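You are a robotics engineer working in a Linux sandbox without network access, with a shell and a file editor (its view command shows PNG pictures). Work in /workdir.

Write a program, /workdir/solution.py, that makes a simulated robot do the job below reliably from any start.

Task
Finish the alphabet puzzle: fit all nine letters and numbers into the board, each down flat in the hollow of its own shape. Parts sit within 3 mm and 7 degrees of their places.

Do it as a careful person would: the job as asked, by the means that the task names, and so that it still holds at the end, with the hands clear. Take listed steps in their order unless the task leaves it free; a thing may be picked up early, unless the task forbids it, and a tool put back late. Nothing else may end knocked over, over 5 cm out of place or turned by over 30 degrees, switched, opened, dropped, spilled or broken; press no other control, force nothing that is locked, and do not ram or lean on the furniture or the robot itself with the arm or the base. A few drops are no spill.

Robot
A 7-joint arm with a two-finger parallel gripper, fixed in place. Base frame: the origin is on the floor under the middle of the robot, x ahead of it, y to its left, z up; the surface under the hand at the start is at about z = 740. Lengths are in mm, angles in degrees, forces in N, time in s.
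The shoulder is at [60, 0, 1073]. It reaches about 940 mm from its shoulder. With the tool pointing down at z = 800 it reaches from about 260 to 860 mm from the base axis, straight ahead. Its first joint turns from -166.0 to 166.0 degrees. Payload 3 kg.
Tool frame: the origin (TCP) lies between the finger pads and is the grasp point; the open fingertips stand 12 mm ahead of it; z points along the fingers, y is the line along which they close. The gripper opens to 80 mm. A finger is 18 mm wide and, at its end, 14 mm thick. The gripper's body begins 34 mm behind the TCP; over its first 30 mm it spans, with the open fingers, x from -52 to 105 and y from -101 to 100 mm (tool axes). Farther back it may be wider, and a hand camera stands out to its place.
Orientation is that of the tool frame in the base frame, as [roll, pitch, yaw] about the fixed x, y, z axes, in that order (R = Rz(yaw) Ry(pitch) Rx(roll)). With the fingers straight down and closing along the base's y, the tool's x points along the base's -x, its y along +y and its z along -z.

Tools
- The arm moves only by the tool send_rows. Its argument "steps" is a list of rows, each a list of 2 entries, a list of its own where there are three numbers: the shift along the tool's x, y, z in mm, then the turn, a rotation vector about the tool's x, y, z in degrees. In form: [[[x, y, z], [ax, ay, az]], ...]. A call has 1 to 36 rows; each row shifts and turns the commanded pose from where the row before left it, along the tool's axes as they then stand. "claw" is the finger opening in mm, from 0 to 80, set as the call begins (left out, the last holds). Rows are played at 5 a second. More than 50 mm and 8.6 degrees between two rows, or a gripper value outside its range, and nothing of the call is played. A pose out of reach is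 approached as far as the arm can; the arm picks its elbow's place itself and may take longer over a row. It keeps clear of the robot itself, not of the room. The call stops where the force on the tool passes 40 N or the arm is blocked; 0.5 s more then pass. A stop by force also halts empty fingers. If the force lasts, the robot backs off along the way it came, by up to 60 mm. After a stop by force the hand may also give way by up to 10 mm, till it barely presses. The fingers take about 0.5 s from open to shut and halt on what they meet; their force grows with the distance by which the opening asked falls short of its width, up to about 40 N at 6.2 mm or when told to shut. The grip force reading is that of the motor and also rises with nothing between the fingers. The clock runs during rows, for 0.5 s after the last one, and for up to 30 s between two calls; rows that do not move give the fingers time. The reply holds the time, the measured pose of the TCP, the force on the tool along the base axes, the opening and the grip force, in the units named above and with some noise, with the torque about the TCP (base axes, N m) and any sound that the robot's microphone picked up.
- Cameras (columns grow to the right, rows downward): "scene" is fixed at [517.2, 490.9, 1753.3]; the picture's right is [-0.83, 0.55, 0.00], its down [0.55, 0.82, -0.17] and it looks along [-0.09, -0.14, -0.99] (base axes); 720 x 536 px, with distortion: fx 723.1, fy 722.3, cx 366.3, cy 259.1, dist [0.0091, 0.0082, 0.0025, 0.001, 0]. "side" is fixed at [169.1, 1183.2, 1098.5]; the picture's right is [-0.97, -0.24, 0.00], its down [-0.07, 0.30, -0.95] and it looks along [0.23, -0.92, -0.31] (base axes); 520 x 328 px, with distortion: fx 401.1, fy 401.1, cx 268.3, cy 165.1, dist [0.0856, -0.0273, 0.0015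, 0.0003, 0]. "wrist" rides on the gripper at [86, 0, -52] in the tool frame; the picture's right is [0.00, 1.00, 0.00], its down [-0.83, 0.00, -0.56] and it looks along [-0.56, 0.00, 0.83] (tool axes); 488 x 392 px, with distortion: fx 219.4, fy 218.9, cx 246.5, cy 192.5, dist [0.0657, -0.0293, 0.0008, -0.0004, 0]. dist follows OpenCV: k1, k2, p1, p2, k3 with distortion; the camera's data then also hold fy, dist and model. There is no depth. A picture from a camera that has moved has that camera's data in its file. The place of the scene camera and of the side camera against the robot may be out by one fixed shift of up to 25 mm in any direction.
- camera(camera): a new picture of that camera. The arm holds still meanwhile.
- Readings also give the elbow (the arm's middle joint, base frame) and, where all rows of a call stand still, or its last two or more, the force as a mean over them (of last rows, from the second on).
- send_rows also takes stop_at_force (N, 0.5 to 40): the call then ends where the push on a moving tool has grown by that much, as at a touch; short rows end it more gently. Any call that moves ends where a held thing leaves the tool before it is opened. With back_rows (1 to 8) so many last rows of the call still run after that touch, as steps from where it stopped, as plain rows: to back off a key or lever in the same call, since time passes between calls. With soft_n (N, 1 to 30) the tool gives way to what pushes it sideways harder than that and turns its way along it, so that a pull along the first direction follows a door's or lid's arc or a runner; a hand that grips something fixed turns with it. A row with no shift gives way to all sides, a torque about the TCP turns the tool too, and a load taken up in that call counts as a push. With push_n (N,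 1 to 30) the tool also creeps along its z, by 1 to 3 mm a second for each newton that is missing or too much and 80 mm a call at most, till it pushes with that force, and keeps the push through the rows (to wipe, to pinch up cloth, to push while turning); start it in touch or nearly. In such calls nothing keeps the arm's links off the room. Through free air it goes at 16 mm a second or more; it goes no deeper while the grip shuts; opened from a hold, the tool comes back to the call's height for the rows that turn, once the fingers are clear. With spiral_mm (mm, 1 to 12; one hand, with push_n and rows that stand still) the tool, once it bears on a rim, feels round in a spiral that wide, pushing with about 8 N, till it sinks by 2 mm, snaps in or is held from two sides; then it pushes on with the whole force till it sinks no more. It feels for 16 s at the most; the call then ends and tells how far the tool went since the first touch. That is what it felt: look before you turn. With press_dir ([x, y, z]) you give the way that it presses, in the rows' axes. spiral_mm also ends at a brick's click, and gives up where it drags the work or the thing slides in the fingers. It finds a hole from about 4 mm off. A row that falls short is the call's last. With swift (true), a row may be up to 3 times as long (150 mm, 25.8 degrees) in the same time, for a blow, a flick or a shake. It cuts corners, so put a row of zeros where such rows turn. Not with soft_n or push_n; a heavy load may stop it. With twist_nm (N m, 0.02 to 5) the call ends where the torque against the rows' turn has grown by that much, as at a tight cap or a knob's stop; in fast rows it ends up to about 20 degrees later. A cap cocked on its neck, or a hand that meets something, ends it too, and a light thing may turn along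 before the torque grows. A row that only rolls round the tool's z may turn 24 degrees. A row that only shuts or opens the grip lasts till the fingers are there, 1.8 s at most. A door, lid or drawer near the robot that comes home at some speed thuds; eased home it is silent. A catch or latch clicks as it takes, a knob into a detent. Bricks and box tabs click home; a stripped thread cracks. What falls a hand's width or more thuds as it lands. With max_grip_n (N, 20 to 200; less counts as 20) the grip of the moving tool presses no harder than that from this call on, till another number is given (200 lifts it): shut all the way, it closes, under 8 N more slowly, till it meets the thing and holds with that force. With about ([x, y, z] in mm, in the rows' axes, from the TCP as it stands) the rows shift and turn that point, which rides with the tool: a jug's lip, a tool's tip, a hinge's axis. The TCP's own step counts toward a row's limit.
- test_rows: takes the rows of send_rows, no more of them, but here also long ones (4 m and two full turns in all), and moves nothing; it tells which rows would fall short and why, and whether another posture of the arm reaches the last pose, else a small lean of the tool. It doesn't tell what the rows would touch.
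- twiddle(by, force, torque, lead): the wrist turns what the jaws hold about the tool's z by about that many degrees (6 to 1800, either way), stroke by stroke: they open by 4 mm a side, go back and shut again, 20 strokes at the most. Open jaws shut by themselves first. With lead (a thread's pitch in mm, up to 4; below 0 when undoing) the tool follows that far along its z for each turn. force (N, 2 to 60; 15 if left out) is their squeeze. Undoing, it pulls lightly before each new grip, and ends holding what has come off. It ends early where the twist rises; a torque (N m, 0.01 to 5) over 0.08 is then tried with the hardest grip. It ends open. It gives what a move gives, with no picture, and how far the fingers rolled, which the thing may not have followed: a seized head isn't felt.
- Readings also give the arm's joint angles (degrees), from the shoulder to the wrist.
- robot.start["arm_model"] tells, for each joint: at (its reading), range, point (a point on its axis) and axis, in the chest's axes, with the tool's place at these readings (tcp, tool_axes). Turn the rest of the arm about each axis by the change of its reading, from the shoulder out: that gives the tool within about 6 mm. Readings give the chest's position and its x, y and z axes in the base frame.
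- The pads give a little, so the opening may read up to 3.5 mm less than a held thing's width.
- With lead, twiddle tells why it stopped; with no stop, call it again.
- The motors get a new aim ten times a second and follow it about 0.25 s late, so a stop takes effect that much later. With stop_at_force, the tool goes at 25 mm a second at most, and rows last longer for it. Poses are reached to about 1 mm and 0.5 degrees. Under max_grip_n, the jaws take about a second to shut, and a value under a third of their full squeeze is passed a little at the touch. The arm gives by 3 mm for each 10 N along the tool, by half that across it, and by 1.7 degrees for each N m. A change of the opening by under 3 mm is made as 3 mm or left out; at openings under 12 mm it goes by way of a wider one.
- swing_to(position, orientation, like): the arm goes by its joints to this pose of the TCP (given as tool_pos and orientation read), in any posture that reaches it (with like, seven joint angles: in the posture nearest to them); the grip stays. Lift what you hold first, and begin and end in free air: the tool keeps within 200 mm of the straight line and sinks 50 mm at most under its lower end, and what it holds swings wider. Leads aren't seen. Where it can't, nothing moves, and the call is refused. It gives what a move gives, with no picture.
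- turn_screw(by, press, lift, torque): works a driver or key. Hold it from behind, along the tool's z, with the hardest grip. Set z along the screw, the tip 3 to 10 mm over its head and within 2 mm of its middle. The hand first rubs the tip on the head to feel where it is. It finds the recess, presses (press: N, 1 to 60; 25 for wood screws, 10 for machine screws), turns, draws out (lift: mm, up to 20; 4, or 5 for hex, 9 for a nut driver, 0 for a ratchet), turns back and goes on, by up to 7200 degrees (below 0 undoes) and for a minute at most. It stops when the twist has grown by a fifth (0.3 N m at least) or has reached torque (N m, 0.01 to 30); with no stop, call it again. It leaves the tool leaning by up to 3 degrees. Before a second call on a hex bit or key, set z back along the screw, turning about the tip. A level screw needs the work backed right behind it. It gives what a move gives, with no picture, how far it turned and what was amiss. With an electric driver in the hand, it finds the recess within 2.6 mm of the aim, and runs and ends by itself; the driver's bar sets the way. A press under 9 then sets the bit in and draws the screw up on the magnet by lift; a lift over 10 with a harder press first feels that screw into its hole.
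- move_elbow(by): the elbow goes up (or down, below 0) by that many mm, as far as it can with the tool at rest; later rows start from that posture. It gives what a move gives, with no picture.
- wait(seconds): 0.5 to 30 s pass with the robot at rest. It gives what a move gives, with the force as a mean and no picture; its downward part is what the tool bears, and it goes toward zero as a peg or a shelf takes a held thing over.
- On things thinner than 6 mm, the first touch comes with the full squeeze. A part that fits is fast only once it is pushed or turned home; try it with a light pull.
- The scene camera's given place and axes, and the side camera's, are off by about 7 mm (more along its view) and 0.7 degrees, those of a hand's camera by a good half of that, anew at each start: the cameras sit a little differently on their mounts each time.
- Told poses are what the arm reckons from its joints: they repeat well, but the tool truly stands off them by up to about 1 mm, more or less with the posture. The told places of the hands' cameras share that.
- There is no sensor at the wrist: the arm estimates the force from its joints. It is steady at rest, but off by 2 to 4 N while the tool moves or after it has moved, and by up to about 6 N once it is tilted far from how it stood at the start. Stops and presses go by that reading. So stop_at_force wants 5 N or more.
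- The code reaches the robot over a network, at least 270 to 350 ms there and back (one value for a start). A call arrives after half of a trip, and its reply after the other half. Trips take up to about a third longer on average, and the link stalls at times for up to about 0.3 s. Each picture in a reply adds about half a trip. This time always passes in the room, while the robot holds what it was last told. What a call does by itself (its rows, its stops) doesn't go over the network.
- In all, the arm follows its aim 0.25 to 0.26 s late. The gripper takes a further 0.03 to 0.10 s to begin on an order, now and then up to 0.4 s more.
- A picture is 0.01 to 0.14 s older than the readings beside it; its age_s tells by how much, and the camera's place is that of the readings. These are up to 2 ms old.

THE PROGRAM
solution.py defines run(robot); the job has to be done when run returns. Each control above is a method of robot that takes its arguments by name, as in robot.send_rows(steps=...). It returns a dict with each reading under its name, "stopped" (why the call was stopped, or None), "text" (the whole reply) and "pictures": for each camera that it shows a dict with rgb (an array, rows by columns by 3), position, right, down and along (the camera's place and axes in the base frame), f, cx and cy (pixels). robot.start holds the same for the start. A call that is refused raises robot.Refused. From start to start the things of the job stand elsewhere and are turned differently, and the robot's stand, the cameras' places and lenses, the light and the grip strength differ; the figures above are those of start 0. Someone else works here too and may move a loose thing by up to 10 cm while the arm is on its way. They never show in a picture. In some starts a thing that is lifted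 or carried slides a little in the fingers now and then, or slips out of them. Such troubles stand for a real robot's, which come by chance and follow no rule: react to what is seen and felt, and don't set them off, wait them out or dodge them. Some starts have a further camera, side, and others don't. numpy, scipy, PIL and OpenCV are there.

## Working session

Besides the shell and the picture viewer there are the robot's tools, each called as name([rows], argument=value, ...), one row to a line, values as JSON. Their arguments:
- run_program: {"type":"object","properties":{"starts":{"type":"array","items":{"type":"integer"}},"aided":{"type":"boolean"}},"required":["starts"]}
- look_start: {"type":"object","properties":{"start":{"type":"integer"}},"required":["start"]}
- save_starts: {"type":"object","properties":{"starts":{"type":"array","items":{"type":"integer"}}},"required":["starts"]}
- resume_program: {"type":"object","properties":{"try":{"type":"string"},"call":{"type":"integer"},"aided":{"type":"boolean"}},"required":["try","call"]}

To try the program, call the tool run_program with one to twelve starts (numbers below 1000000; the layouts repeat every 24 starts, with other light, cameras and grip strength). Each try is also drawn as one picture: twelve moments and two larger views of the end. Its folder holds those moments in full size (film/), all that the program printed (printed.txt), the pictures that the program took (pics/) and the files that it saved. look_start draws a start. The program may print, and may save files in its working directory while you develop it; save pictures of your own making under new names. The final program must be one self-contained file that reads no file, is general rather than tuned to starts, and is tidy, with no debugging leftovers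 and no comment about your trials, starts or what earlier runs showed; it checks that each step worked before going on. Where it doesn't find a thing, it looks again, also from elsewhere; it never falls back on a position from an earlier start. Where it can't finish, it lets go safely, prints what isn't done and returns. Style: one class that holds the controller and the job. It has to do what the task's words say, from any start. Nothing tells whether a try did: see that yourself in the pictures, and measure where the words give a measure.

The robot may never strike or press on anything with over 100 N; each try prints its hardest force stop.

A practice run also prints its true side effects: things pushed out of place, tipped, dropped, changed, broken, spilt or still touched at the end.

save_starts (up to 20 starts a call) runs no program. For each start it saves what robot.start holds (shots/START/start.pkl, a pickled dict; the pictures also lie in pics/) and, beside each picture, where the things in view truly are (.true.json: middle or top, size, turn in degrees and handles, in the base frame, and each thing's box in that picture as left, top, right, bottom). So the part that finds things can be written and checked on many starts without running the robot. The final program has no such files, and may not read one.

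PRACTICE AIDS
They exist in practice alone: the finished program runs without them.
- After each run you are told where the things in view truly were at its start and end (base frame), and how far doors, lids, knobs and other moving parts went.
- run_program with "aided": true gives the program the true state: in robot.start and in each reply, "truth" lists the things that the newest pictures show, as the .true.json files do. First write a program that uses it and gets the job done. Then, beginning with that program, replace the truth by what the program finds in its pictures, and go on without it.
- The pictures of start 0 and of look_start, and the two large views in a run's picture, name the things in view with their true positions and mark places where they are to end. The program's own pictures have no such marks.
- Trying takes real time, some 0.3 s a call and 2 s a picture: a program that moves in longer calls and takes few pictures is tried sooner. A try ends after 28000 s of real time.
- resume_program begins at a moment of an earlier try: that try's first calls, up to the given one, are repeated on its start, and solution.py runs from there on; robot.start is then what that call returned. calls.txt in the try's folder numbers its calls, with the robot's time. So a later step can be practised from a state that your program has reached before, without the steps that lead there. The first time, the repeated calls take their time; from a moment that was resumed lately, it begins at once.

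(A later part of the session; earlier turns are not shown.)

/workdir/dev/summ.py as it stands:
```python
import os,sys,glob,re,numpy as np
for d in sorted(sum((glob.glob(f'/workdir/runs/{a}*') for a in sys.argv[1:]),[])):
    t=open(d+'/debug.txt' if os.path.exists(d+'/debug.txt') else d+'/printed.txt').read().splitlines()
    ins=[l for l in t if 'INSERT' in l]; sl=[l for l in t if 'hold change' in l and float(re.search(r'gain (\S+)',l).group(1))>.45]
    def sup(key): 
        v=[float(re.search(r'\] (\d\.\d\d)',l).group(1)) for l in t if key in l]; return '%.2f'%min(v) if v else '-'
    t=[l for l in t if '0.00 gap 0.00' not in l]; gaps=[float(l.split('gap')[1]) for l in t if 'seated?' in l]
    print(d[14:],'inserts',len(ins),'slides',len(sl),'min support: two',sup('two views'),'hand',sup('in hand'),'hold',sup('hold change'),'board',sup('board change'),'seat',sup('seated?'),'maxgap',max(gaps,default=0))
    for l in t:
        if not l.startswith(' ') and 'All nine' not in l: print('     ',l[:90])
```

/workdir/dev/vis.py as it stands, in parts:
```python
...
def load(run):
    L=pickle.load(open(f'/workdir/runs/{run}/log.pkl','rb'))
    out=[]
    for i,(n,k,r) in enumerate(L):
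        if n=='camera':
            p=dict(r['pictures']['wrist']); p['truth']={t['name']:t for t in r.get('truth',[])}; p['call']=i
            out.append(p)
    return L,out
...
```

run_program(starts=[9,15,16,17,18,20,21,23], aided=true)

```text
start 9: the program ran to its end; ended at 382 s after 204 calls; force stops 0; side effects: none; picture: runs/012_start9/film.png
truly, at the start (base frame, mm): puzzle board middle [605.0, -8.0, 747.0], turned -88.0 degrees; pink capital letter middle [667.0, -231.0, 753.0], turned -130.0 degrees; yellow capital letter middle [540.0, 209.0, 753.0], turned -70.0 degrees; green capital letter middle [699.0, 300.0, 753.0], turned 50.0 degrees; red small letter middle [554.0, -314.0, 753.0], turned -30.0 degrees; orange small letter middle [540.0, 301.0, 753.0], turned -140.0 degrees; blue small letter middle [563.0, -223.0, 753.0], turned 155.0 degrees; purple number middle [621.0, 255.0, 753.0], turned -15.0 degrees; blue number middle [660.0, -323.0, 753.0], turned -70.0 degrees; red number middle [700.0, 209.0, 753.0], turned -110.0 degrees; puzzle tray middle [620.0, 255.0, 746.0], turned -90.0 degrees
truly, at the end (base frame, mm): puzzle board middle [606.0, -7.0, 747.0], turned -88.0 degrees; pink capital letter middle [671.0, 81.0, 757.0], turned -88.0 degrees; yellow capital letter middle [674.0, -5.0, 757.0], turned -88.0 degrees; green capital letter middle [677.0, -89.0, 757.0], turned -89.0 degrees; red small letter middle [602.0, 78.0, 757.0], turned -89.0 degrees; orange small letter middle [606.0, -6.0, 757.0], turned -88.0 degrees; blue small letter middle [608.0, -92.0, 757.0], turned -88.0 degrees; purple number middle [533.0, 76.0, 757.0], turned -88.0 degrees; blue number middle [536.0,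 -10.0, 757.0], turned -88.0 degrees; red number middle [539.0, -95.0, 757.0], turned -88.0 degrees; puzzle tray middle [619.0, -273.0, 746.0], turned -95.0 degrees; puzzle tray middle [620.0, 255.0, 746.0], turned -90.0 degrees
Piece 2: the arm was stopped (stopped in row 4: the held thing left th
All nine pieces lie in their hollows.

start 15: the program ran to its end; ended at 369 s after 188 calls; force stops 0; side effects: none; picture: runs/012_start15/film.png
truly, at the start (base frame, mm): puzzle board middle [596.0, -17.0, 747.0], turned 174.0 degrees; pink capital letter middle [677.0, -210.0, 753.0], turned -125.0 degrees; yellow capital letter middle [575.0, 219.0, 753.0], turned -75.0 degrees; green capital letter middle [741.0, 296.0, 753.0], turned 45.0 degrees; red small letter middle [571.0, -302.0, 753.0], turned -25.0 degrees; orange small letter middle [583.0, 311.0, 753.0], turned -145.0 degrees; blue small letter middle [572.0, -211.0, 753.0], turned 160.0 degrees; purple number middle [659.0, 258.0, 753.0], turned -20.0 degrees; blue number middle [677.0, -303.0, 753.0], turned -65.0 degrees; red number middle [734.0, 206.0, 753.0], turned -115.0 degrees; puzzle tray middle [633.0, -256.0, 746.0], turned -90.0 degrees
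truly, at the end (base frame, mm): puzzle board middle [595.0, -17.0, 747.0], turned 174.0 degrees; pink capital letter middle [674.0, -95.0, 757.0], turned 174.0 degrees; yellow capital letter middle [587.0, -85.0, 757.0], turned 174.0 degrees; green capital letter middle [505.0, -77.0, 757.0], turned 174.0 degrees; red small letter middle [680.0, -26.0, 757.0], turned 174.0 degrees; orange small letter middle [596.0, -17.0, 757.0], turned 174.0 degrees; blue small letter middle [511.0, -8.0, 757.0], turned 174.0 degrees; purple number middle [687.0, 42.0, 757.0], turned 173.0 degrees; blue number middle [603.0, 52.0, 757.0], turned 174.0 degrees; red number middle [517.0, 60.0, 757.0], turned 173.0 degrees; puzzle tray middle [658.0, 258.0, 746.0], turned -95.0 degrees; puzzle tray middle [633.0, -256.0, 746.0], turned -90.0 degrees
All nine pieces lie in their hollows.

start 16: the program ran to its end; ended at 408 s after 207 calls; force stops 0; side effects: none; picture: runs/012_start16/film.png
truly, at the start (base frame, mm): puzzle board middle [528.0, 525.0, 747.0], turned 56.0 degrees; pink capital letter middle [677.0, 371.0, 753.0], turned -75.0 degrees; yellow capital letter middle [270.0, 565.0, 753.0], turned -25.0 degrees; green capital letter middle [318.0, 742.0, 753.0], turned 95.0 degrees; red small letter middle [679.0, 231.0, 753.0], turned 25.0 degrees; orange small letter middle [204.0, 631.0, 753.0], turned -95.0 degrees; blue small letter middle [610.0, 291.0, 753.0], turned -150.0 degrees; purple number middle [294.0, 655.0, 753.0], turned 30.0 degrees; blue number middle [748.0, 312.0, 753.0], turned -15.0 degrees; red number middle [383.0, 678.0, 753.0], turned -65.0 degrees; puzzle tray middle [684.0, 308.0, 746.0], turned -40.0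 degrees
truly, at the end (base frame, mm): puzzle board middle [528.0, 525.0, 747.0], turned 56.0 degrees; pink capital letter middle [423.0, 493.0, 757.0], turned 56.0 degrees; yellow capital letter middle [472.0, 564.0, 757.0], turned 56.0 degrees; green capital letter middle [519.0, 634.0, 757.0], turned 56.0 degrees; red small letter middle [481.0, 454.0, 757.0], turned 56.0 degrees; orange small letter middle [527.0, 525.0, 757.0], turned 56.0 degrees; blue small letter middle [575.0, 595.0, 757.0], turned 57.0 degrees; purple number middle [538.0, 416.0, 757.0], turned 56.0 degrees; blue number middle [586.0, 487.0, 757.0], turned 56.0 degrees; red number middle [634.0, 558.0, 757.0], turned 56.0 degrees; puzzle tray middle [293.0, 654.0, 746.0], turned -45.0 degrees; puzzle tray middle [684.0, 308.0, 746.0], turned -40.0 degrees
All nine pieces lie in their hollows.

start 17: the program ran to its end; ended at 370 s after 200 calls; force stops 0; side effects: none; picture: runs/012_start17/film.png
truly, at the start (base frame, mm): puzzle board middle [534.0, 468.0, 747.0], turned -45.0 degrees; pink capital letter middle [760.0, 382.0, 753.0], turned -85.0 degrees; yellow capital letter middle [341.0, 565.0, 753.0], turned -25.0 degrees; green capital letter middle [388.0, 742.0, 753.0], turned 95.0 degrees; red small letter middle [738.0, 244.0, 753.0], turned 15.0 degrees; orange small letter middle [275.0, 631.0, 753.0], turned -95.0 degrees; blue small letter middle [680.0, 315.0, 753.0], turned -160.0 degrees; purple number middle [365.0, 655.0, 753.0], turned 30.0 degrees; blue number middle [819.0, 312.0, 753.0], turned -25.0 degrees; red number middle [453.0, 678.0, 753.0], turned -65.0 degrees
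truly, at the end (base frame, mm): puzzle board middle [534.0, 468.0, 747.0], turned -45.0 degrees; pink capital letter middle [523.0, 578.0, 757.0], turned -45.0 degrees; yellow capital letter middle [583.0, 516.0, 757.0], turned -45.0 degrees; green capital letter middle [643.0, 457.0, 757.0], turned -45.0 degrees; red small letter middle [473.0, 529.0, 757.0], turned -45.0 degrees; orange small letter middle [534.0, 469.0, 757.0], turned -45.0 degrees; blue small letter middle [594.0, 408.0, 757.0], turned -45.0 degrees; purple number middle [425.0, 480.0, 757.0], turned -45.0 degrees; blue number middle [485.0, 419.0, 757.0], turned -45.0 degrees; red number middle [545.0, 359.0, 757.0], turned -45.0 degrees; puzzle tray middle [364.0, 654.0, 746.0], turned -45.0 degrees; puzzle tray middle [756.0, 319.0, 746.0], turned -50.0 degrees
Piece 2: the arm was stopped (stopped in row 6: the held thing left th
All nine pieces lie in their hollows.

start 18: the program ran to its end; ended at 365 s after 193 calls; force stops 0; side effects: none; picture: runs/012_start18/film.png
truly, at the start (base frame, mm): puzzle board middle [576.0, 48.0, 747.0], turned -93.0 degrees; pink capital letter middle [662.0, -169.0, 753.0], turned -123.0 degrees; yellow capital letter middle [540.0, 259.0, 753.0], turned -70.0 degrees; green capital letter middle [699.0, 350.0, 753.0], turned 50.0 degrees; red small letter middle [560.0, -265.0, 753.0], turned -23.0 degrees; orange small letter middle [540.0, 352.0, 753.0], turned -140.0 degrees; blue small letter middle [557.0, -174.0, 753.0], turned 162.0 degrees; purple number middle [621.0, 305.0, 753.0], turned -15.0 degrees; blue number middle [666.0, -261.0, 753.0], turned -63.0 degrees; red number middle [700.0, 259.0,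 753.0], turned -110.0 degrees; puzzle tray middle [620.0, -217.0, 746.0], turned -88.0 degrees
truly, at the end (base frame, mm): puzzle board middle [576.0, 48.0, 747.0], turned -93.0 degrees; pink capital letter middle [648.0, 131.0, 757.0], turned -92.0 degrees; yellow capital letter middle [645.0, 44.0, 757.0], turned -92.0 degrees; green capital letter middle [641.0, -39.0, 757.0], turned -94.0 degrees; red small letter middle [580.0, 134.0, 757.0], turned -93.0 degrees; orange small letter middle [577.0, 49.0, 757.0], turned -93.0 degrees; blue small letter middle [572.0, -37.0, 757.0], turned -93.0 degrees; purple number middle [511.0, 137.0, 757.0], turned -93.0 degrees; blue number middle [506.0, 51.0, 757.0], turned -93.0 degrees; red number middle [503.0, -34.0, 757.0], turned -93.0 degrees; puzzle tray middle [620.0, -217.0, 746.0], turned -88.0 degrees; puzzle tray middle [620.0, 305.0, 746.0], turned -90.0 degrees
All nine pieces lie in their hollows.

start 20: the program ran to its end; ended at 395 s after 204 calls; force stops 0; side effects: none; picture: runs/012_start20/film.png
truly, at the start (base frame, mm): puzzle board middle [592.0, 148.0, 747.0], turned -6.0 degrees; pink capital letter middle [714.0, -72.0, 753.0], turned -126.0 degrees; yellow capital letter middle [581.0, 373.0, 753.0], turned -74.0 degrees; green capital letter middle [747.0, 452.0, 753.0], turned 46.0 degrees; red small letter middle [607.0, -162.0, 753.0], turned -26.0 degrees; orange small letter middle [589.0, 465.0, 753.0], turned -144.0 degrees; blue small letter middle [609.0, -70.0, 753.0], turned 159.0 degrees; purple number middle [665.0, 413.0, 753.0], turned -19.0 degrees; blue number middle [712.0, -164.0, 753.0], turned -66.0 degrees; red number middle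 [741.0, 361.0, 753.0], turned -114.0 degrees; puzzle tray middle [669.0, -117.0, 746.0], turned -91.0 degrees
truly, at the end (base frame, mm): puzzle board middle [592.0, 148.0, 747.0], turned -6.0 degrees; pink capital letter middle [513.0, 225.0, 757.0], turned -6.0 degrees; yellow capital letter middle [600.0, 217.0, 757.0], turned -5.0 degrees; green capital letter middle [683.0, 209.0, 757.0], turned -6.0 degrees; red small letter middle [506.0, 156.0, 757.0], turned -6.0 degrees; orange small letter middle [591.0, 149.0, 757.0], turned -5.0 degrees; blue small letter middle [677.0, 140.0, 757.0], turned -6.0 degrees; purple number middle [500.0, 88.0, 757.0], turned -5.0 degrees; blue number middle [586.0, 79.0, 757.0], turned -6.0 degrees; red number middle [670.0, 70.0, 757.0], turned -6.0 degrees; puzzle tray middle [664.0, 413.0, 746.0], turned -94.0 degrees; puzzle tray middle [669.0, -117.0, 746.0], turned -91.0 degrees
Piece 1: the arm was stopped (stopped in row 4: the held thing left th
All nine pieces lie in their hollows.

start 21: the program ran to its end; ended at 391 s after 208 calls; force stops 0; side effects: none; picture: runs/012_start21/film.png
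truly, at the start (base frame, mm): puzzle board middle [430.0, 499.0, 747.0], turned -141.0 degrees; pink capital letter middle [622.0, 382.0, 753.0], turned -76.0 degrees; yellow capital letter middle [222.0, 607.0, 753.0], turned -32.0 degrees; green capital letter middle [292.0, 777.0, 753.0], turned 88.0 degrees; red small letter middle [621.0, 241.0, 753.0], turned 24.0 degrees; orange small letter middle [166.0, 681.0, 753.0], turned -102.0 degrees; blue small letter middle [553.0, 303.0, 753.0], turned -151.0 degrees; purple number middle [258.0, 693.0, 753.0], turned 23.0 degrees; blue number middle [691.0, 321.0, 753.0], turned -16.0 degrees; red number middle [348.0, 706.0, 753.0], turned -72.0 degrees
truly, at the end (base frame, mm): puzzle board middle [431.0, 499.0, 747.0], turned -141.0 degrees; pink capital letter middle [541.0, 499.0, 757.0], turned -142.0 degrees; yellow capital letter middle [473.0, 445.0, 757.0], turned -141.0 degrees; green capital letter middle [408.0, 392.0, 757.0], turned -141.0 degrees; red small letter middle [497.0, 552.0, 757.0], turned -142.0 degrees; orange small letter middle [430.0, 499.0, 757.0], turned -141.0 degrees; blue small letter middle [364.0, 446.0, 757.0], turned -141.0 degrees; purple number middle [454.0, 606.0, 757.0], turned -141.0 degrees; blue number middle [387.0, 552.0, 757.0], turned -141.0 degrees; red number middle [320.0, 499.0, 757.0], turned -141.0 degrees; puzzle tray middle [257.0, 693.0, 746.0], turned -52.0 degrees; puzzle tray middle [627.0, 318.0, 746.0], turned -41.0 degrees
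Piece B: the arm was stopped (stopped in row 11: the held thing left t
All nine pieces lie in their hollows.

start 23: the program ran to its end; ended at 364 s after 188 calls; force stops 0; side effects: none; picture: runs/012_start23/film.png
truly, at the start (base frame, mm): puzzle board middle [703.0, 1.0, 747.0], turned 12.0 degrees; pink capital letter middle [675.0, -231.0, 753.0], turned -127.0 degrees; yellow capital letter middle [536.0, 212.0, 753.0], turned -72.0 degrees; green capital letter middle [698.0, 299.0, 753.0], turned 48.0 degrees; red small letter middle [566.0, -319.0, 753.0], turned -27.0 degrees; orange small letter middle [539.0, 305.0, 753.0], turned -142.0 degrees; blue small letter middle [570.0, -227.0, 753.0], turned 158.0 degrees; purple number middle [618.0, 256.0, 753.0], turned -17.0 degrees; blue number middle [672.0, -323.0, 753.0], turned -67.0 degrees; red number middle [696.0, 208.0, 753.0], turned -112.0 degrees; puzzle tray middle [617.0, 256.0, 746.0], turned -92.0 degrees
truly, at the end (base frame, mm): puzzle board middle [703.0, 1.0, 747.0], turned 12.0 degrees; pink capital letter middle [604.0, 50.0, 757.0], turned 12.0 degrees; yellow capital letter middle [689.0, 68.0, 757.0], turned 12.0 degrees; green capital letter middle [772.0, 86.0, 757.0], turned 12.0 degrees; red small letter middle [620.0, -18.0, 757.0], turned 12.0 degrees; orange small letter middle [703.0, 1.0, 757.0], turned 12.0 degrees; blue small letter middle [785.0, 18.0, 757.0], turned 12.0 degrees; purple number middle [634.0, -85.0, 757.0], turned 13.0 degrees; blue number middle [717.0, -67.0, 757.0], turned 12.0 degrees; red number middle [801.0, -49.0, 757.0], turned 12.0 degrees; puzzle tray middle [629.0, -275.0, 746.0], turned -92.0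 degrees; puzzle tray middle [617.0, 256.0, 746.0], turned -92.0 degrees
All nine pieces lie in their hollows.
```

```bash
cd /workdir/dev && python summ.py 012; ls ../runs/012_start9; for r in ../runs/012_*; do grep -h -A7 "held thing left" $r/debug.txt | grep -m1 "locate" | cut -c1-130; done; grep -h "calibration" ../runs/01[12]*/*.txt | cut -c1-140; python - <<'E'
import pickle
L=pickle.load(open('/workdir/runs/012_start9/log.pkl','rb'))
print(L[0][2]['truth'] if not isinstance(L[0][2]['truth'],list) else L[0][2]['truth'][:3])
E
```

```text
012_start15 inserts 9 slides 4 min support: two 0.74 hand 0.86 hold 0.89 board 0.91 seat 0.75 maxgap 2.24
012_start16 inserts 11 slides 0 min support: two 0.68 hand 0.81 hold 0.88 board 0.88 seat 0.63 maxgap 3.23
012_start17 inserts 9 slides 2 min support: two 0.00 hand 0.78 hold 0.84 board 0.86 seat 0.77 maxgap 2.78
      Piece 2: the arm was stopped (stopped in row 6: the held thing left the tool; the commande
012_start18 inserts 9 slides 1 min support: two 0.79 hand 0.80 hold 0.82 board 0.80 seat 0.70 maxgap 1.81
012_start20 inserts 9 slides 2 min support: two 0.85 hand 0.81 hold 0.79 board 0.95 seat 0.76 maxgap 2.53
      Piece 1: the arm was stopped (stopped in row 4: the held thing left the tool; the commande
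012_start21 inserts 9 slides 4 min support: two 0.16 hand 0.87 hold 0.84 board 0.90 seat 0.80 maxgap 2.15
      Piece B: the arm was stopped (stopped in row 11: the held thing left the tool; the command
012_start23 inserts 10 slides 0 min support: two 0.74 hand 0.89 hold 0.87 board 0.94 seat 0.63 maxgap 2.8
012_start9 inserts 10 slides 1 min support: two 0.70 hand 0.87 hold 0.79 board 0.92 seat 0.69 maxgap 2.73
      Piece 2: the arm was stopped (stopped in row 4: the held thing left the tool; the commande
calls.txt
debug.txt
film
film.png
log.pkl
pics
printed.txt
solution.py
    locate 2 ['0.84'] [759.41 297.6  743.91  -0.    -0.    12.3 ]
    locate 1 ['0.83'] [665.06 413.75 743.04   0.    -0.   -18.91]
    locate B ['0.82', '0.46', '0.46', '0.48'] [ 331.35  541.46  753.81    0.     -0.   -103.25]
    locate 2 ['0.69', '0.69'] [ 666.24 -325.05  743.56    0.     -0.    -67.14]
  calibration [ 2.32 -0.06 -5.88 -0.52 -0.27 -0.02  1.9  -1.51  0.    0.04 -0.02 -0.13] top 754.1 mad 0.16
  calibration [ 0.26 -0.55 -0.07  0.3  -0.14 -0.07 -0.21  1.54  0.   -0.02  0.01 -0.02] top 754.8000000000001 mad 0.13
  calibration [-1.07 -5.28 -1.99 -0.12  0.03  0.26  5.5   0.15  0.    0.02 -0.   -0.2 ] top 753.9000000000001 mad 0.13
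  calibration [-0.25 -1.32 -1.38 -0.2  -0.04 -0.04 -0.83  1.01  0.   -0.03  0.    0.01] top 753.9000000000001 mad 0.15
  calibration [ 1.37  0.28  1.12  0.12 -0.11 -0.19 -0.3  -1.12  0.    0.07 -0.01  0.07] top 754.2 mad 0.12
  calibration [-1.23 -6.27  2.9  -0.06  0.06 -0.17  3.27  1.15 -0.    0.08 -0.01  0.2 ] top 754.4000000000001 mad 0.21
  calibration [-4.24 -2.61  0.37 -0.41  0.38 -0.38 -2.59 -0.18  0.    0.01 -0.06  0.53] top 753.6 mad 0.12
  calibration [ 1.48 -3.07  2.14 -0.31 -0.05 -0.08 -1.45 -0.41  0.   -0.03  0.04  0.04] top 753.8000000000001 mad 0.14
  calibration [ 0.38 -0.36 -2.03  0.06 -0.12  0.43  2.05  0.53  0.   -0.02  0.02 -0.4 ] top 753.9000000000001 mad 0.16
  calibration [ 1.87 -2.59  3.7  -0.15 -0.01  0.32  0.31 -1.75  0.    0.04  0.01 -0.27] top 754.2 mad 0.12
  calibration [-0.56 -0.58  5.54  0.02 -0.45  0.42  1.11  2.77  0.    0.02  0.02 -0.59] top 753.7 mad 0.10
  calibration [-0.02  3.25 -1.31  0.28 -0.22 -0.01 -0.55 -1.26  0.    0.01  0.   -0.11] top 754.2 mad 0.11
  calibration [ 4.15  0.3  -1.59  0.05 -0.32  0.29 -2.84 -0.85 -0.   -0.01 -0.   -0.44] top 753.9000000000001 mad 0.12
  calibration [ 1.81  0.04 13.11 -0.14  0.63  0.35 -7.86 -4.34 -0.    0.05  0.02  0.07] top 753.8000000000001 mad 0.14
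[{'name': 'puzzle board', 'centre': [605.0, -8.0, 747.0], 'size': [270.0, 220.0, 14.0], 'yaw': -88.0, 'tilt': 0, 'foot_top_z': [740.0, 754.0]}, {'name': 'pink capital letter', 'centre': [667.0, -231.0, 753.0], 'size': [48.0, 54.0, 18.0], 'yaw': -130.0, 'tilt': 0, 'foot_top_z': [744.0, 762.0]}, {'name': 'yellow capital letter', 'centre': [540.0, 209.0, 753.0], 'size': [41.0, 54.0, 18.0], 'yaw': -70.0, 'tilt': 0, 'foot_top_z': [744.0, 762.0]}]
```

View /workdir/runs/012_start16/film.png

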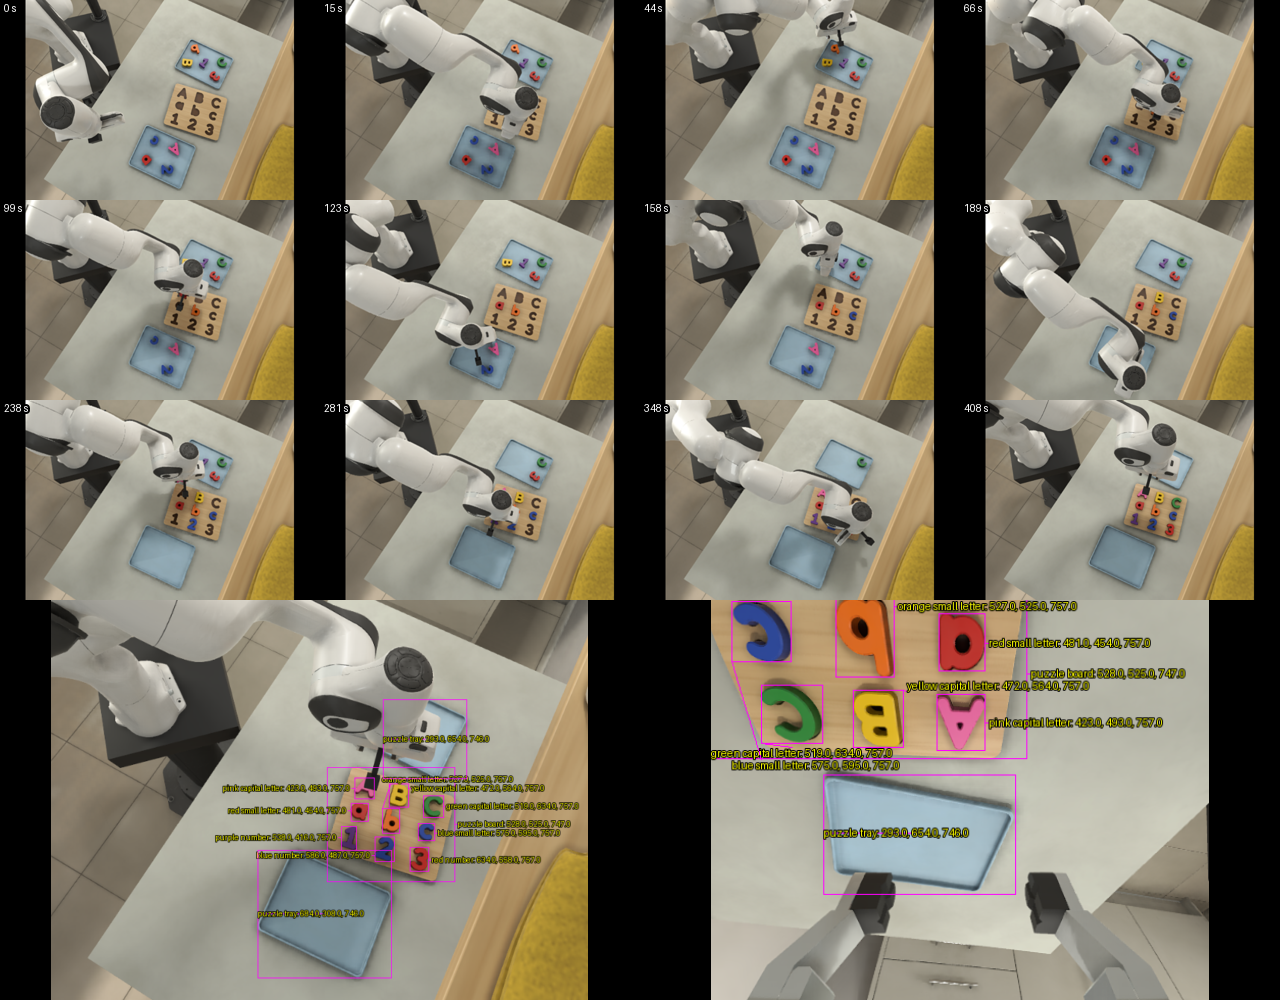

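```bash
cd /workdir/dev && grep -h -B4 -A7 "two views.*\] 0.[01]" ../runs/012_start{17,21}/debug.txt | cut -c1-130; grep -h -B3 -A3 "seated.*gap \(3\|2.[6-9]\)" ../runs/012_*/debug.txt | cut -c1-110 | grep "seated\|board"
```

```text
    [pic 90]
    locate 2 ['0.90'] [819.74 311.06 743.09   0.     0.   -25.65]
    plan True (-8, array([43.,  0.]), np.float64(50.3), np.float64(5.3), np.float64(39.0), array([ -0., -21.]), array([706., 473.]
    [pic 92]
    two views [ 0.    0.01 -0.01 -0.   -0.   -0.  ] 0.00
    [pic 94]
    locate 2 ['0.00', '0.86'] [746.62 278.83 743.78   0.     0.   -34.73]
    [pic 96]
    locate 2 ['0.87'] [746.68 278.82 744.03  -0.    -0.   -34.41]
    plan True (0, array([  6., -27.]), np.float64(13.3), np.float64(0.7), np.float64(36.6), array([-0.61,  9.29]), array([668., 52
    [pic 98]
    two views [ 0.1   0.07 -0.08  0.    0.   -0.05] 0.86
--
    [pic 176]
    locate C ['0.89'] [291.94 777.75 744.4    0.    -0.    88.22]
    plan True (-8, array([-18., 137.]), np.float64(13.0), np.float64(4.1), np.float64(52.7), array([0.09, 1.98]), array([706., 466
    [pic 178]
    two views [-0.05  0.04  0.09 -0.   -0.   -0.16] 0.16
    [pic 180]
    locate C ['0.12'] [292.9  775.54 745.74  -0.     0.    91.98]
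    [pic 183]
    [pic 185]
    locate C ['0.81'] [256.95 706.41 745.07   0.    -0.    95.06]
    [pic 187]
    locate C ['0.96'] [257.23 707.07 744.46  -0.    -0.    94.81]
    seated? 1 [ 0.14 -0.74  0.24 -0.4   0.29  0.31] 0.89 gap 1.01
    seated? 2 [ 0.12 -0.78  0.31  0.25 -0.08 -0.34] 0.93 gap 1.06
    seated? 3 [ 0.46 -0.55 -0.29 -0.14 -0.08 -0.03] 0.80 gap 0.81
    seated? A [-1.03 -0.49 -1.47  1.26  2.15 -0.62] 0.84 gap 3.23
    seated? A [ 0.7  -0.16  0.01 -0.22 -0.98  0.49] 0.68 gap 1.03
    seated? 2 [-0.1  -0.65 -0.13 -0.05  0.93  0.31] 0.94 gap 0.83
    seated? 3 [-0.33 -0.19  0.17 -0.15  1.43  0.62] 0.77 gap 0.84
    seated? A [ 0.02  0.14 -0.26 -0.31  0.71 -0.26] 0.84 gap 0.61
    seated? B [ 0.4  -0.16  0.1   0.36 -6.2  -0.17] 0.89 gap 2.78
    seated? C [ 0.37  0.23 -0.16 -1.19  1.1  -0.46] 0.81 gap 1.39
    seated? a [-0.64 -0.52  0.06 -0.48 -4.59  0.51] 0.82 gap 2.69
    seated? b [ 0.3   0.31 -0.07  1.73 -1.91 -1.01] 0.78 gap 1.61
    seated? c [0.18 0.36 0.13 1.4  2.01 2.04] 0.88 gap 1.67
    seated? A [-0.99  0.8  -1.04  0.24 -2.26 -0.05] 0.80 gap 2.80
    seated? A [-0.87 -0.78  0.07  0.8   2.52  0.56] 0.79 gap 1.56
    seated? B [-0.17 -1.11  0.06  0.35  0.92  0.44] 0.87 gap 1.48
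    seated? C [-0.7  -0.34  0.35  1.1   0.68  0.03] 0.87 gap 1.24
    seated? a [ 0.15 -0.41  0.46  0.57 -4.99 -0.32] 0.75 gap 2.73
    seated? b [-0.5   0.57  0.14  0.47 -0.98 -0.18] 0.69 gap 1.07
    seated? c [-0.02 -0.39  0.04 -1.65  0.13 -2.06] 0.76 gap 1.20
```

run_program(starts=[24,25,26,27,28,29,30,31,32,33,34,35], aided=true)

```text
start 24: the program ran to its end; ended at 370 s after 197 calls; force stops 0; side effects: none; picture: runs/013_start24/film.png
truly, at the start (base frame, mm): puzzle board middle [455.0, 445.0, 747.0], turned -43.0 degrees; pink capital letter middle [672.0, 351.0, 753.0], turned -76.0 degrees; yellow capital letter middle [270.0, 565.0, 753.0], turned -25.0 degrees; green capital letter middle [318.0, 742.0, 753.0], turned 95.0 degrees; red small letter middle [672.0, 211.0, 753.0], turned 24.0 degrees; orange small letter middle [204.0, 631.0, 753.0], turned -95.0 degrees; blue small letter middle [604.0, 272.0, 753.0], turned -151.0 degrees; purple number middle [294.0, 655.0, 753.0], turned 30.0 degrees; blue number middle [742.0, 290.0, 753.0], turned -16.0 degrees; red number middle [383.0, 678.0, 753.0], turned -65.0 degrees
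truly, at the end (base frame, mm): puzzle board middle [439.0, 394.0, 747.0], turned -43.0 degrees; pink capital letter middle [422.0, 502.0, 757.0], turned -43.0 degrees; yellow capital letter middle [485.0, 444.0, 757.0], turned -42.0 degrees; green capital letter middle [547.0, 387.0, 757.0], turned -43.0 degrees; red small letter middle [375.0, 452.0, 757.0], turned -42.0 degrees; orange small letter middle [439.0, 394.0, 757.0], turned -43.0 degrees; blue small letter middle [501.0, 336.0, 757.0], turned -42.0 degrees; purple number middle [329.0, 400.0, 757.0], turned -43.0 degrees; blue number middle [393.0, 343.0, 757.0], turned -42.0 degrees; red number middle [455.0, 284.0, 757.0], turned -43.0 degrees; puzzle tray middle [678.0, 288.0, 746.0], turned -41.0 degrees; puzzle tray middle [294.0, 654.0, 746.0], turned -45.0 degrees
All nine pieces lie in their hollows.

start 25: the program ran to its end; ended at 381 s after 204 calls; force stops 0; side effects: none; picture: runs/013_start25/film.png
truly, at the start (base frame, mm): puzzle board middle [581.0, -11.0, 747.0], turned -85.0 degrees; pink capital letter middle [664.0, -229.0, 753.0], turned -125.0 degrees; yellow capital letter middle [540.0, 209.0, 753.0], turned -70.0 degrees; green capital letter middle [699.0, 300.0, 753.0], turned 50.0 degrees; red small letter middle [558.0, -321.0, 753.0], turned -25.0 degrees; orange small letter middle [540.0, 301.0, 753.0], turned -140.0 degrees; blue small letter middle [559.0, -229.0, 753.0], turned 160.0 degrees; purple number middle [621.0, 255.0, 753.0], turned -15.0 degrees; blue number middle [664.0, -321.0, 753.0], turned -65.0 degrees; red number middle [700.0, 209.0, 753.0], turned -110.0 degrees; puzzle tray middle [620.0, 255.0, 746.0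], turned -90.0 degrees
truly, at the end (base frame, mm): puzzle board middle [581.0, -11.0, 747.0], turned -85.0 degrees; pink capital letter middle [642.0, 81.0, 757.0], turned -85.0 degrees; yellow capital letter middle [649.0, -5.0, 757.0], turned -84.0 degrees; green capital letter middle [656.0, -89.0, 757.0], turned -85.0 degrees; red small letter middle [572.0, 74.0, 757.0], turned -85.0 degrees; orange small letter middle [581.0, -10.0, 757.0], turned -85.0 degrees; blue small letter middle [589.0, -95.0, 757.0], turned -86.0 degrees; purple number middle [505.0, 68.0, 757.0], turned -85.0 degrees; blue number middle [511.0, -17.0, 757.0], turned -84.0 degrees; red number middle [519.0, -103.0, 757.0], turned -85.0 degrees; puzzle tray middle [620.0, -275.0, 746.0], turned -90.0 degrees; puzzle tray middle [620.0, 255.0, 746.0], turned -90.0 degrees
All nine pieces lie in their hollows.

start 26: the program ran to its end; ended at 375 s after 198 calls; force stops 0; side effects: none; picture: runs/013_start26/film.png
truly, at the start (base frame, mm): puzzle board middle [434.0, 503.0, 747.0], turned -46.0 degrees; pink capital letter middle [653.0, 399.0, 753.0], turned -74.0 degrees; yellow capital letter middle [238.0, 600.0, 753.0], turned -24.0 degrees; green capital letter middle [283.0, 778.0, 753.0], turned 96.0 degrees; red small letter middle [659.0, 259.0, 753.0], turned 26.0 degrees; orange small letter middle [172.0, 665.0, 753.0], turned -94.0 degrees; blue small letter middle [588.0, 317.0, 753.0], turned -149.0 degrees; purple number middle [261.0, 690.0, 753.0], turned 31.0 degrees; blue number middle [725.0, 342.0, 753.0], turned -14.0 degrees; red number middle [349.0, 715.0, 753.0], turned -64.0 degrees; puzzle tray middle [260.0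, 689.0, 746.0], turned -44.0 degrees
truly, at the end (base frame, mm): puzzle board middle [434.0, 503.0, 747.0], turned -46.0 degrees; pink capital letter middle [424.0, 612.0, 757.0], turned -46.0 degrees; yellow capital letter middle [484.0, 550.0, 757.0], turned -46.0 degrees; green capital letter middle [543.0, 489.0, 757.0], turned -46.0 degrees; red small letter middle [374.0, 565.0, 757.0], turned -46.0 degrees; orange small letter middle [433.0, 503.0, 757.0], turned -46.0 degrees; blue small letter middle [493.0, 442.0, 757.0], turned -46.0 degrees; purple number middle [325.0, 517.0, 757.0], turned -46.0 degrees; blue number middle [384.0, 455.0, 757.0], turned -46.0 degrees; red number middle [444.0, 393.0, 757.0], turned -46.0 degrees; puzzle tray middle [260.0, 689.0, 746.0], turned -44.0 degrees; puzzle tray middle [662.0, 336.0, 746.0], turned -39.0 degrees
Piece c: the arm was stopped (stopped in row 14: the held thing left t
All nine pieces lie in their hollows.

start 27: the program ran to its end; ended at 383 s after 206 calls; force stops 0; side effects: none; picture: runs/013_start27/film.png
truly, at the start (base frame, mm): puzzle board middle [451.0, 436.0, 747.0], turned -155.0 degrees; pink capital letter middle [667.0, 343.0, 753.0], turned -80.0 degrees; yellow capital letter middle [270.0, 565.0, 753.0], turned -25.0 degrees; green capital letter middle [318.0, 742.0, 753.0], turned 95.0 degrees; red small letter middle [657.0, 203.0, 753.0], turned 20.0 degrees; orange small letter middle [204.0, 631.0, 753.0], turned -95.0 degrees; blue small letter middle [593.0, 269.0, 753.0], turned -155.0 degrees; purple number middle [294.0, 655.0, 753.0], turned 30.0 degrees; blue number middle [732.0, 278.0, 753.0], turned -20.0 degrees;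 red number middle [383.0, 678.0, 753.0], turned -65.0 degrees; puzzle tray middle [293.0, 654.0, 746.0], turned -45.0 degrees
truly, at the end (base frame, mm): puzzle board middle [451.0, 436.0, 747.0], turned -155.0 degrees; pink capital letter middle [558.0, 411.0, 757.0], turned -155.0 degrees; yellow capital letter middle [480.0, 373.0, 757.0], turned -155.0 degrees; green capital letter middle [405.0, 337.0, 757.0], turned -155.0 degrees; red small letter middle [529.0, 472.0, 757.0], turned -154.0 degrees; orange small letter middle [452.0, 436.0, 757.0], turned -155.0 degrees; blue small letter middle [375.0, 400.0, 757.0], turned -154.0 degrees; purple number middle [499.0, 535.0, 757.0], turned -155.0 degrees; blue number middle [421.0, 498.0, 757.0], turned -155.0 degrees; red number middle [344.0, 461.0, 757.0], turned -154.0 degrees; puzzle tray middle [293.0, 654.0, 746.0], turned -45.0 degrees; puzzle tray middle [668.0, 279.0, 746.0], turned -45.0 degrees
All nine pieces lie in their hollows.

start 28: the program ran to its end; ended at 392 s after 212 calls; force stops 0; side effects: none; picture: runs/013_start28/film.png
truly, at the start (base frame, mm): puzzle board middle [640.0, 137.0, 747.0], turned -88.0 degrees; pink capital letter middle [664.0, -77.0, 753.0], turned -126.0 degrees; yellow capital letter middle [534.0, 363.0, 753.0], turned -73.0 degrees; green capital letter middle [699.0, 445.0, 753.0], turned 47.0 degrees; red small letter middle [556.0, -166.0, 753.0], turned -26.0 degrees; orange small letter middle [540.0, 455.0, 753.0], turned -143.0 degrees; blue small letter middle [559.0, -75.0, 753.0], turned 159.0 degrees; purple number middle [618.0, 404.0, 753.0], turned -18.0 degrees; blue number middle [662.0, -169.0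, 753.0], turned -66.0 degrees; red number middle [694.0, 354.0, 753.0], turned -113.0 degrees; puzzle tray middle [619.0, -122.0, 746.0], turned -91.0 degrees
truly, at the end (base frame, mm): puzzle board middle [640.0, 137.0, 747.0], turned -88.0 degrees; pink capital letter middle [705.0, 225.0, 757.0], turned -88.0 degrees; yellow capital letter middle [708.0, 138.0, 757.0], turned -88.0 degrees; green capital letter middle [712.0, 54.0, 757.0], turned -88.0 degrees; red small letter middle [636.0, 222.0, 757.0], turned -88.0 degrees; orange small letter middle [640.0, 138.0, 757.0], turned -88.0 degrees; blue small letter middle [642.0, 52.0, 757.0], turned -88.0 degrees; purple number middle [568.0, 220.0, 757.0], turned -88.0 degrees; blue number middle [571.0, 134.0, 757.0], turned -88.0 degrees; red number middle [574.0, 49.0, 757.0], turned -88.0 degrees; puzzle tray middle [619.0, -122.0, 746.0], turned -91.0 degrees; puzzle tray middle [617.0, 404.0, 746.0], turned -93.0 degrees
Piece C: the arm was stopped (stopped in row 20: the held thing left t
All nine pieces lie in their hollows.

start 29: the program ran to its end; ended at 418 s after 222 calls; force stops 0; side effects: none; picture: runs/013_start29/film.png
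truly, at the start (base frame, mm): puzzle board middle [518.0, 508.0, 747.0], turned -40.0 degrees; pink capital letter middle [702.0, 378.0, 753.0], turned -80.0 degrees; yellow capital letter middle [323.0, 617.0, 753.0], turned -24.0 degrees; green capital letter middle [367.0, 795.0, 753.0], turned 96.0 degrees; red small letter middle [693.0, 238.0, 753.0], turned 20.0 degrees; orange small letter middle [256.0, 681.0, 753.0], turned -94.0 degrees; blue small letter middle [629.0, 304.0, 753.0], turned -155.0 degrees; purple number middle [346.0, 707.0, 753.0], turned 31.0 degrees; blue number middle [768.0, 313.0, 753.0], turned -20.0 degrees; red number middle [433.0, 733.0, 753.0], turned -64.0 degrees
truly, at the end (base frame, mm): puzzle board middle [519.0, 508.0, 747.0], turned -40.0 degrees; pink capital letter middle [496.0, 616.0, 757.0], turned -39.0 degrees; yellow capital letter middle [564.0, 561.0, 757.0], turned -40.0 degrees; green capital letter middle [629.0, 506.0, 757.0], turned -40.0 degrees; red small letter middle [453.0, 563.0, 757.0], turned -40.0 degrees; orange small letter middle [519.0, 509.0, 757.0], turned -40.0 degrees; blue small letter middle [584.0, 453.0, 757.0], turned -40.0 degrees; purple number middle [409.0, 510.0, 757.0], turned -40.0 degrees; blue number middle [475.0, 454.0, 757.0], turned -40.0 degrees; red number middle [540.0, 399.0, 757.0], turned -40.0 degrees; puzzle tray middle [345.0, 707.0, 746.0], turned -44.0 degrees; puzzle tray middle [704.0, 315.0, 746.0], turned -45.0 degrees
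All nine pieces lie in their hollows.

start 30: the program ran to its end; ended at 372 s after 194 calls; force stops 0; side effects: none; picture: runs/013_start30/film.png
truly, at the start (base frame, mm): puzzle board middle [731.0, -18.0, 747.0], turned -89.0 degrees; pink capital letter middle [775.0, -229.0, 753.0], turned -122.0 degrees; yellow capital letter middle [640.0, 209.0, 753.0], turned -70.0 degrees; green capital letter middle [799.0, 300.0, 753.0], turned 50.0 degrees; red small letter middle [673.0, -326.0, 753.0], turned -22.0 degrees; orange small letter middle [640.0, 301.0, 753.0], turned -140.0 degrees; blue small letter middle [670.0, -234.0, 753.0], turned 163.0 degrees; purple number middle [721.0, 255.0, 753.0], turned -15.0 degrees; blue number middle [779.0, -321.0, 753.0], turned -62.0 degrees; red number middle [800.0, 209.0, 753.0], turned -110.0 degrees
truly, at the end (base frame, mm): puzzle board middle [731.0, -17.0, 747.0], turned -88.0 degrees; pink capital letter middle [797.0, 70.0, 757.0], turned -89.0 degrees; yellow capital letter middle [800.0, -16.0, 757.0], turned -88.0 degrees; green capital letter middle [803.0, -101.0, 757.0], turned -88.0 degrees; red small letter middle [728.0, 68.0, 757.0], turned -89.0 degrees; orange small letter middle [732.0, -17.0, 757.0], turned -88.0 degrees; blue small letter middle [733.0, -102.0, 757.0], turned -88.0 degrees; purple number middle [660.0, 65.0, 757.0], turned -88.0 degrees; blue number middle [662.0, -20.0, 757.0], turned -89.0 degrees; red number middle [664.0, -105.0, 757.0], turned -89.0 degrees; puzzle tray middle [720.0, 255.0, 746.0], turned -90.0 degrees; puzzle tray middle [733.0, -277.0, 746.0], turned -87.0 degrees
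All nine pieces lie in their hollows.

start 31: the program ran to its end; ended at 425 s after 238 calls; force stops 0; side effects: none; picture: runs/013_start31/film.png
truly, at the start (base frame, mm): puzzle board middle [540.0, 472.0, 747.0], turned -46.0 degrees; pink capital letter middle [755.0, 394.0, 753.0], turned -80.0 degrees; yellow capital letter middle [341.0, 565.0, 753.0], turned -25.0 degrees; green capital letter middle [388.0, 742.0, 753.0], turned 95.0 degrees; red small letter middle [747.0, 254.0, 753.0], turned 20.0 degrees; orange small letter middle [275.0, 631.0, 753.0], turned -95.0 degrees; blue small letter middle [682.0, 319.0, 753.0], turned -155.0 degrees; purple number middle [365.0, 655.0, 753.0], turned 30.0 degrees; blue number middle [821.0, 329.0, 753.0], turned -20.0 degrees; red number middle [453.0, 678.0, 753.0], turned -65.0 degrees; puzzle tray middle [364.0, 654.0, 746.0], turned -45.0 degrees; puzzle tray middle [757.0, 330.0, 746.0], turned -45.0 degrees
truly, at the end (base frame, mm): puzzle board middle [540.0, 473.0, 747.0], turned -46.0 degrees; pink capital letter middle [530.0, 582.0, 757.0], turned -46.0 degrees; yellow capital letter middle [590.0, 520.0, 757.0], turned -46.0 degrees; green capital letter middle [649.0, 459.0, 757.0], turned -46.0 degrees; red small letter middle [481.0, 534.0, 757.0], turned -47.0 degrees; orange small letter middle [541.0, 473.0, 757.0], turned -47.0 degrees; blue small letter middle [599.0, 411.0, 757.0], turned -46.0 degrees; purple number middle [432.0, 486.0, 757.0], turned -46.0 degrees; blue number middle [491.0, 424.0, 757.0], turned -46.0 degrees; red number middle [551.0, 362.0, 757.0], turned -45.0 degrees; puzzle tray middle [364.0, 654.0, 746.0], turned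 -45.0 degrees; puzzle tray middle [757.0, 330.0, 746.0], turned -45.0 degrees
Piece b: the arm was stopped (stopped in row 16: the held thing left t
Piece B: the arm was stopped (stopped in row 5: the held thing left th
Piece 3: the arm was stopped (stopped in row 6: the held thing left th
All nine pieces lie in their hollows.

start 32: the program ran to its end; ended at 423 s after 210 calls; force stops 0; side effects: none; picture: runs/013_start32/film.png
truly, at the start (base frame, mm): puzzle board middle [572.0, 488.0, 747.0], turned -130.0 degrees; pink capital letter middle [730.0, 352.0, 753.0], turned -76.0 degrees; yellow capital letter middle [323.0, 580.0, 753.0], turned -37.0 degrees; green capital letter middle [407.0, 743.0, 753.0], turned 83.0 degrees; red small letter middle [729.0, 212.0, 753.0], turned 24.0 degrees; orange small letter middle [273.0, 658.0, 753.0], turned -107.0 degrees; blue small letter middle [661.0, 273.0, 753.0], turned -151.0 degrees; purple number middle [366.0, 662.0, 753.0], turned 18.0 degrees; blue number middle [799.0, 291.0, 753.0], turned -16.0 degrees; red number middle [457.0, 666.0, 753.0], turned -77.0 degrees
truly, at the end (base frame, mm): puzzle board middle [572.0, 488.0, 747.0], turned -130.0 degrees; pink capital letter middle [680.0, 509.0, 757.0], turned -131.0 degrees; yellow capital letter middle [624.0, 443.0, 757.0], turned -130.0 degrees; green capital letter middle [569.0, 379.0, 757.0], turned -131.0 degrees; red small letter middle [627.0, 553.0, 757.0], turned -130.0 degrees; orange small letter middle [573.0, 488.0, 757.0], turned -130.0 degrees; blue small letter middle [517.0, 423.0, 757.0], turned -131.0 degrees; purple number middle [575.0, 598.0, 757.0], turned -130.0 degrees;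 blue number middle [519.0, 533.0, 757.0], turned -131.0 degrees; red number middle [465.0, 467.0, 757.0], turned -130.0 degrees; puzzle tray middle [735.0, 289.0, 746.0], turned -41.0 degrees; puzzle tray middle [365.0, 662.0, 746.0], turned -57.0 degrees
All nine pieces lie in their hollows.

start 33: the program ran to its end; ended at 358 s after 191 calls; force stops 0; side effects: none; picture: runs/013_start33/film.png
truly, at the start (base frame, mm): puzzle board middle [605.0, -8.0, 747.0], turned -88.0 degrees; pink capital letter middle [667.0, -231.0, 753.0], turned -130.0 degrees; yellow capital letter middle [540.0, 209.0, 753.0], turned -70.0 degrees; green capital letter middle [699.0, 300.0, 753.0], turned 50.0 degrees; red small letter middle [554.0, -314.0, 753.0], turned -30.0 degrees; orange small letter middle [540.0, 301.0, 753.0], turned -140.0 degrees; blue small letter middle [563.0, -223.0, 753.0], turned 155.0 degrees; purple number middle [621.0, 255.0, 753.0], turned -15.0 degrees; blue number middle [660.0, -323.0, 753.0], turned -70.0 degrees; red number middle [700.0, 209.0, 753.0], turned -110.0 degrees; puzzle tray middle [620.0, 255.0, 746.0], turned -90.0 degrees
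truly, at the end (base frame, mm): puzzle board middle [605.0, -7.0, 747.0], turned -88.0 degrees; pink capital letter middle [671.0, 81.0, 757.0], turned -88.0 degrees; yellow capital letter middle [674.0, -5.0, 757.0], turned -88.0 degrees; green capital letter middle [677.0, -90.0, 757.0], turned -88.0 degrees; red small letter middle [602.0, 78.0, 757.0], turned -88.0 degrees; orange small letter middle [605.0, -7.0, 757.0], turned -88.0 degrees; blue small letter middle [608.0, -93.0, 757.0], turned -88.0 degrees; purple number middle [533.0, 75.0, 757.0], turned -88.0 degrees; blue number middle [536.0, -10.0, 757.0], turned -88.0 degrees; red number middle [539.0, -96.0, 757.0], turned -88.0 degrees; puzzle tray middle [619.0, -273.0, 746.0], turned -95.0 degrees; puzzle tray middle [620.0, 255.0, 746.0], turned -90.0 degrees
All nine pieces lie in their hollows.

start 34: the program ran to its end; ended at 357 s after 188 calls; force stops 0; side effects: none; picture: runs/013_start34/film.png
truly, at the start (base frame, mm): puzzle board middle [408.0, 534.0, 747.0], turned -48.0 degrees; pink capital letter middle [601.0, 418.0, 753.0], turned -79.0 degrees; yellow capital letter middle [184.0, 660.0, 753.0], turned -35.0 degrees; green capital letter middle [262.0, 826.0, 753.0], turned 85.0 degrees; red small letter middle [594.0, 278.0, 753.0], turned 21.0 degrees; orange small letter middle [131.0, 736.0, 753.0], turned -105.0 degrees; blue small letter middle [529.0, 343.0, 753.0], turned -154.0 degrees; purple number middle [224.0, 744.0, 753.0], turned 20.0 degrees; blue number middle [668.0, 354.0, 753.0], turned -19.0 degrees; red number middle [315.0, 752.0, 753.0], turned -75.0 degrees
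truly, at the end (base frame, mm): puzzle board middle [323.0, 490.0, 747.0], turned -44.0 degrees; pink capital letter middle [309.0, 599.0, 757.0], turned -44.0 degrees; yellow capital letter middle [372.0, 539.0, 757.0], turned -44.0 degrees; green capital letter middle [433.0, 479.0, 757.0], turned -44.0 degrees; red small letter middle [261.0, 548.0, 757.0], turned -44.0 degrees; orange small letter middle [323.0, 491.0, 757.0], turned -44.0 degrees; blue small letter middle [384.0, 430.0, 757.0], turned -44.0 degrees; purple number middle [213.0, 499.0, 757.0], turned -44.0 degrees; blue number middle [276.0, 440.0, 757.0], turned -44.0 degrees; red number middle [337.0, 380.0, 757.0], turned -44.0 degrees; puzzle tray middle [223.0, 744.0, 746.0], turned -55.0 degrees; puzzle tray middle [604.0, 355.0, 746.0], turned -44.0 degrees
All nine pieces lie in their hollows.

start 35: the program ran to its end; ended at 381 s after 201 calls; force stops 0; side effects: none; picture: runs/013_start35/film.png
truly, at the start (base frame, mm): puzzle board middle [397.0, 594.0, 747.0], turned -46.0 degrees; pink capital letter middle [563.0, 462.0, 753.0], turned -81.0 degrees; yellow capital letter middle [164.0, 671.0, 753.0], turned -25.0 degrees; green capital letter middle [212.0, 848.0, 753.0], turned 95.0 degrees; red small letter middle [551.0, 322.0, 753.0], turned 19.0 degrees; orange small letter middle [98.0, 737.0, 753.0], turned -95.0 degrees; blue small letter middle [488.0, 389.0, 753.0], turned -156.0 degrees; purple number middle [188.0, 761.0, 753.0], turned 30.0 degrees; blue number middle [627.0, 395.0, 753.0], turned -21.0 degrees; red number middle [277.0, 784.0, 753.0], turned -65.0 degrees; puzzle tray middle [187.0, 760.0, 746.0], turned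 -45.0 degrees
truly, at the end (base frame, mm): puzzle board middle [398.0, 594.0, 747.0], turned -46.0 degrees; pink capital letter middle [387.0, 704.0, 757.0], turned -46.0 degrees; yellow capital letter middle [448.0, 642.0, 757.0], turned -47.0 degrees; green capital letter middle [506.0, 581.0, 757.0], turned -46.0 degrees; red small letter middle [339.0, 657.0, 757.0], turned -46.0 degrees; orange small letter middle [397.0, 595.0, 757.0], turned -47.0 degrees; blue small letter middle [457.0, 533.0, 757.0], turned -47.0 degrees; purple number middle [289.0, 609.0, 757.0], turned -46.0 degrees; blue number middle [347.0, 547.0, 757.0], turned -46.0 degrees; red number middle [406.0, 485.0, 757.0], turned -46.0 degrees; puzzle tray middle [187.0, 760.0, 746.0], turned -45.0 degrees; puzzle tray middle [563.0, 398.0, 746.0], turned -46.0 degrees
All nine pieces lie in their hollows.
```

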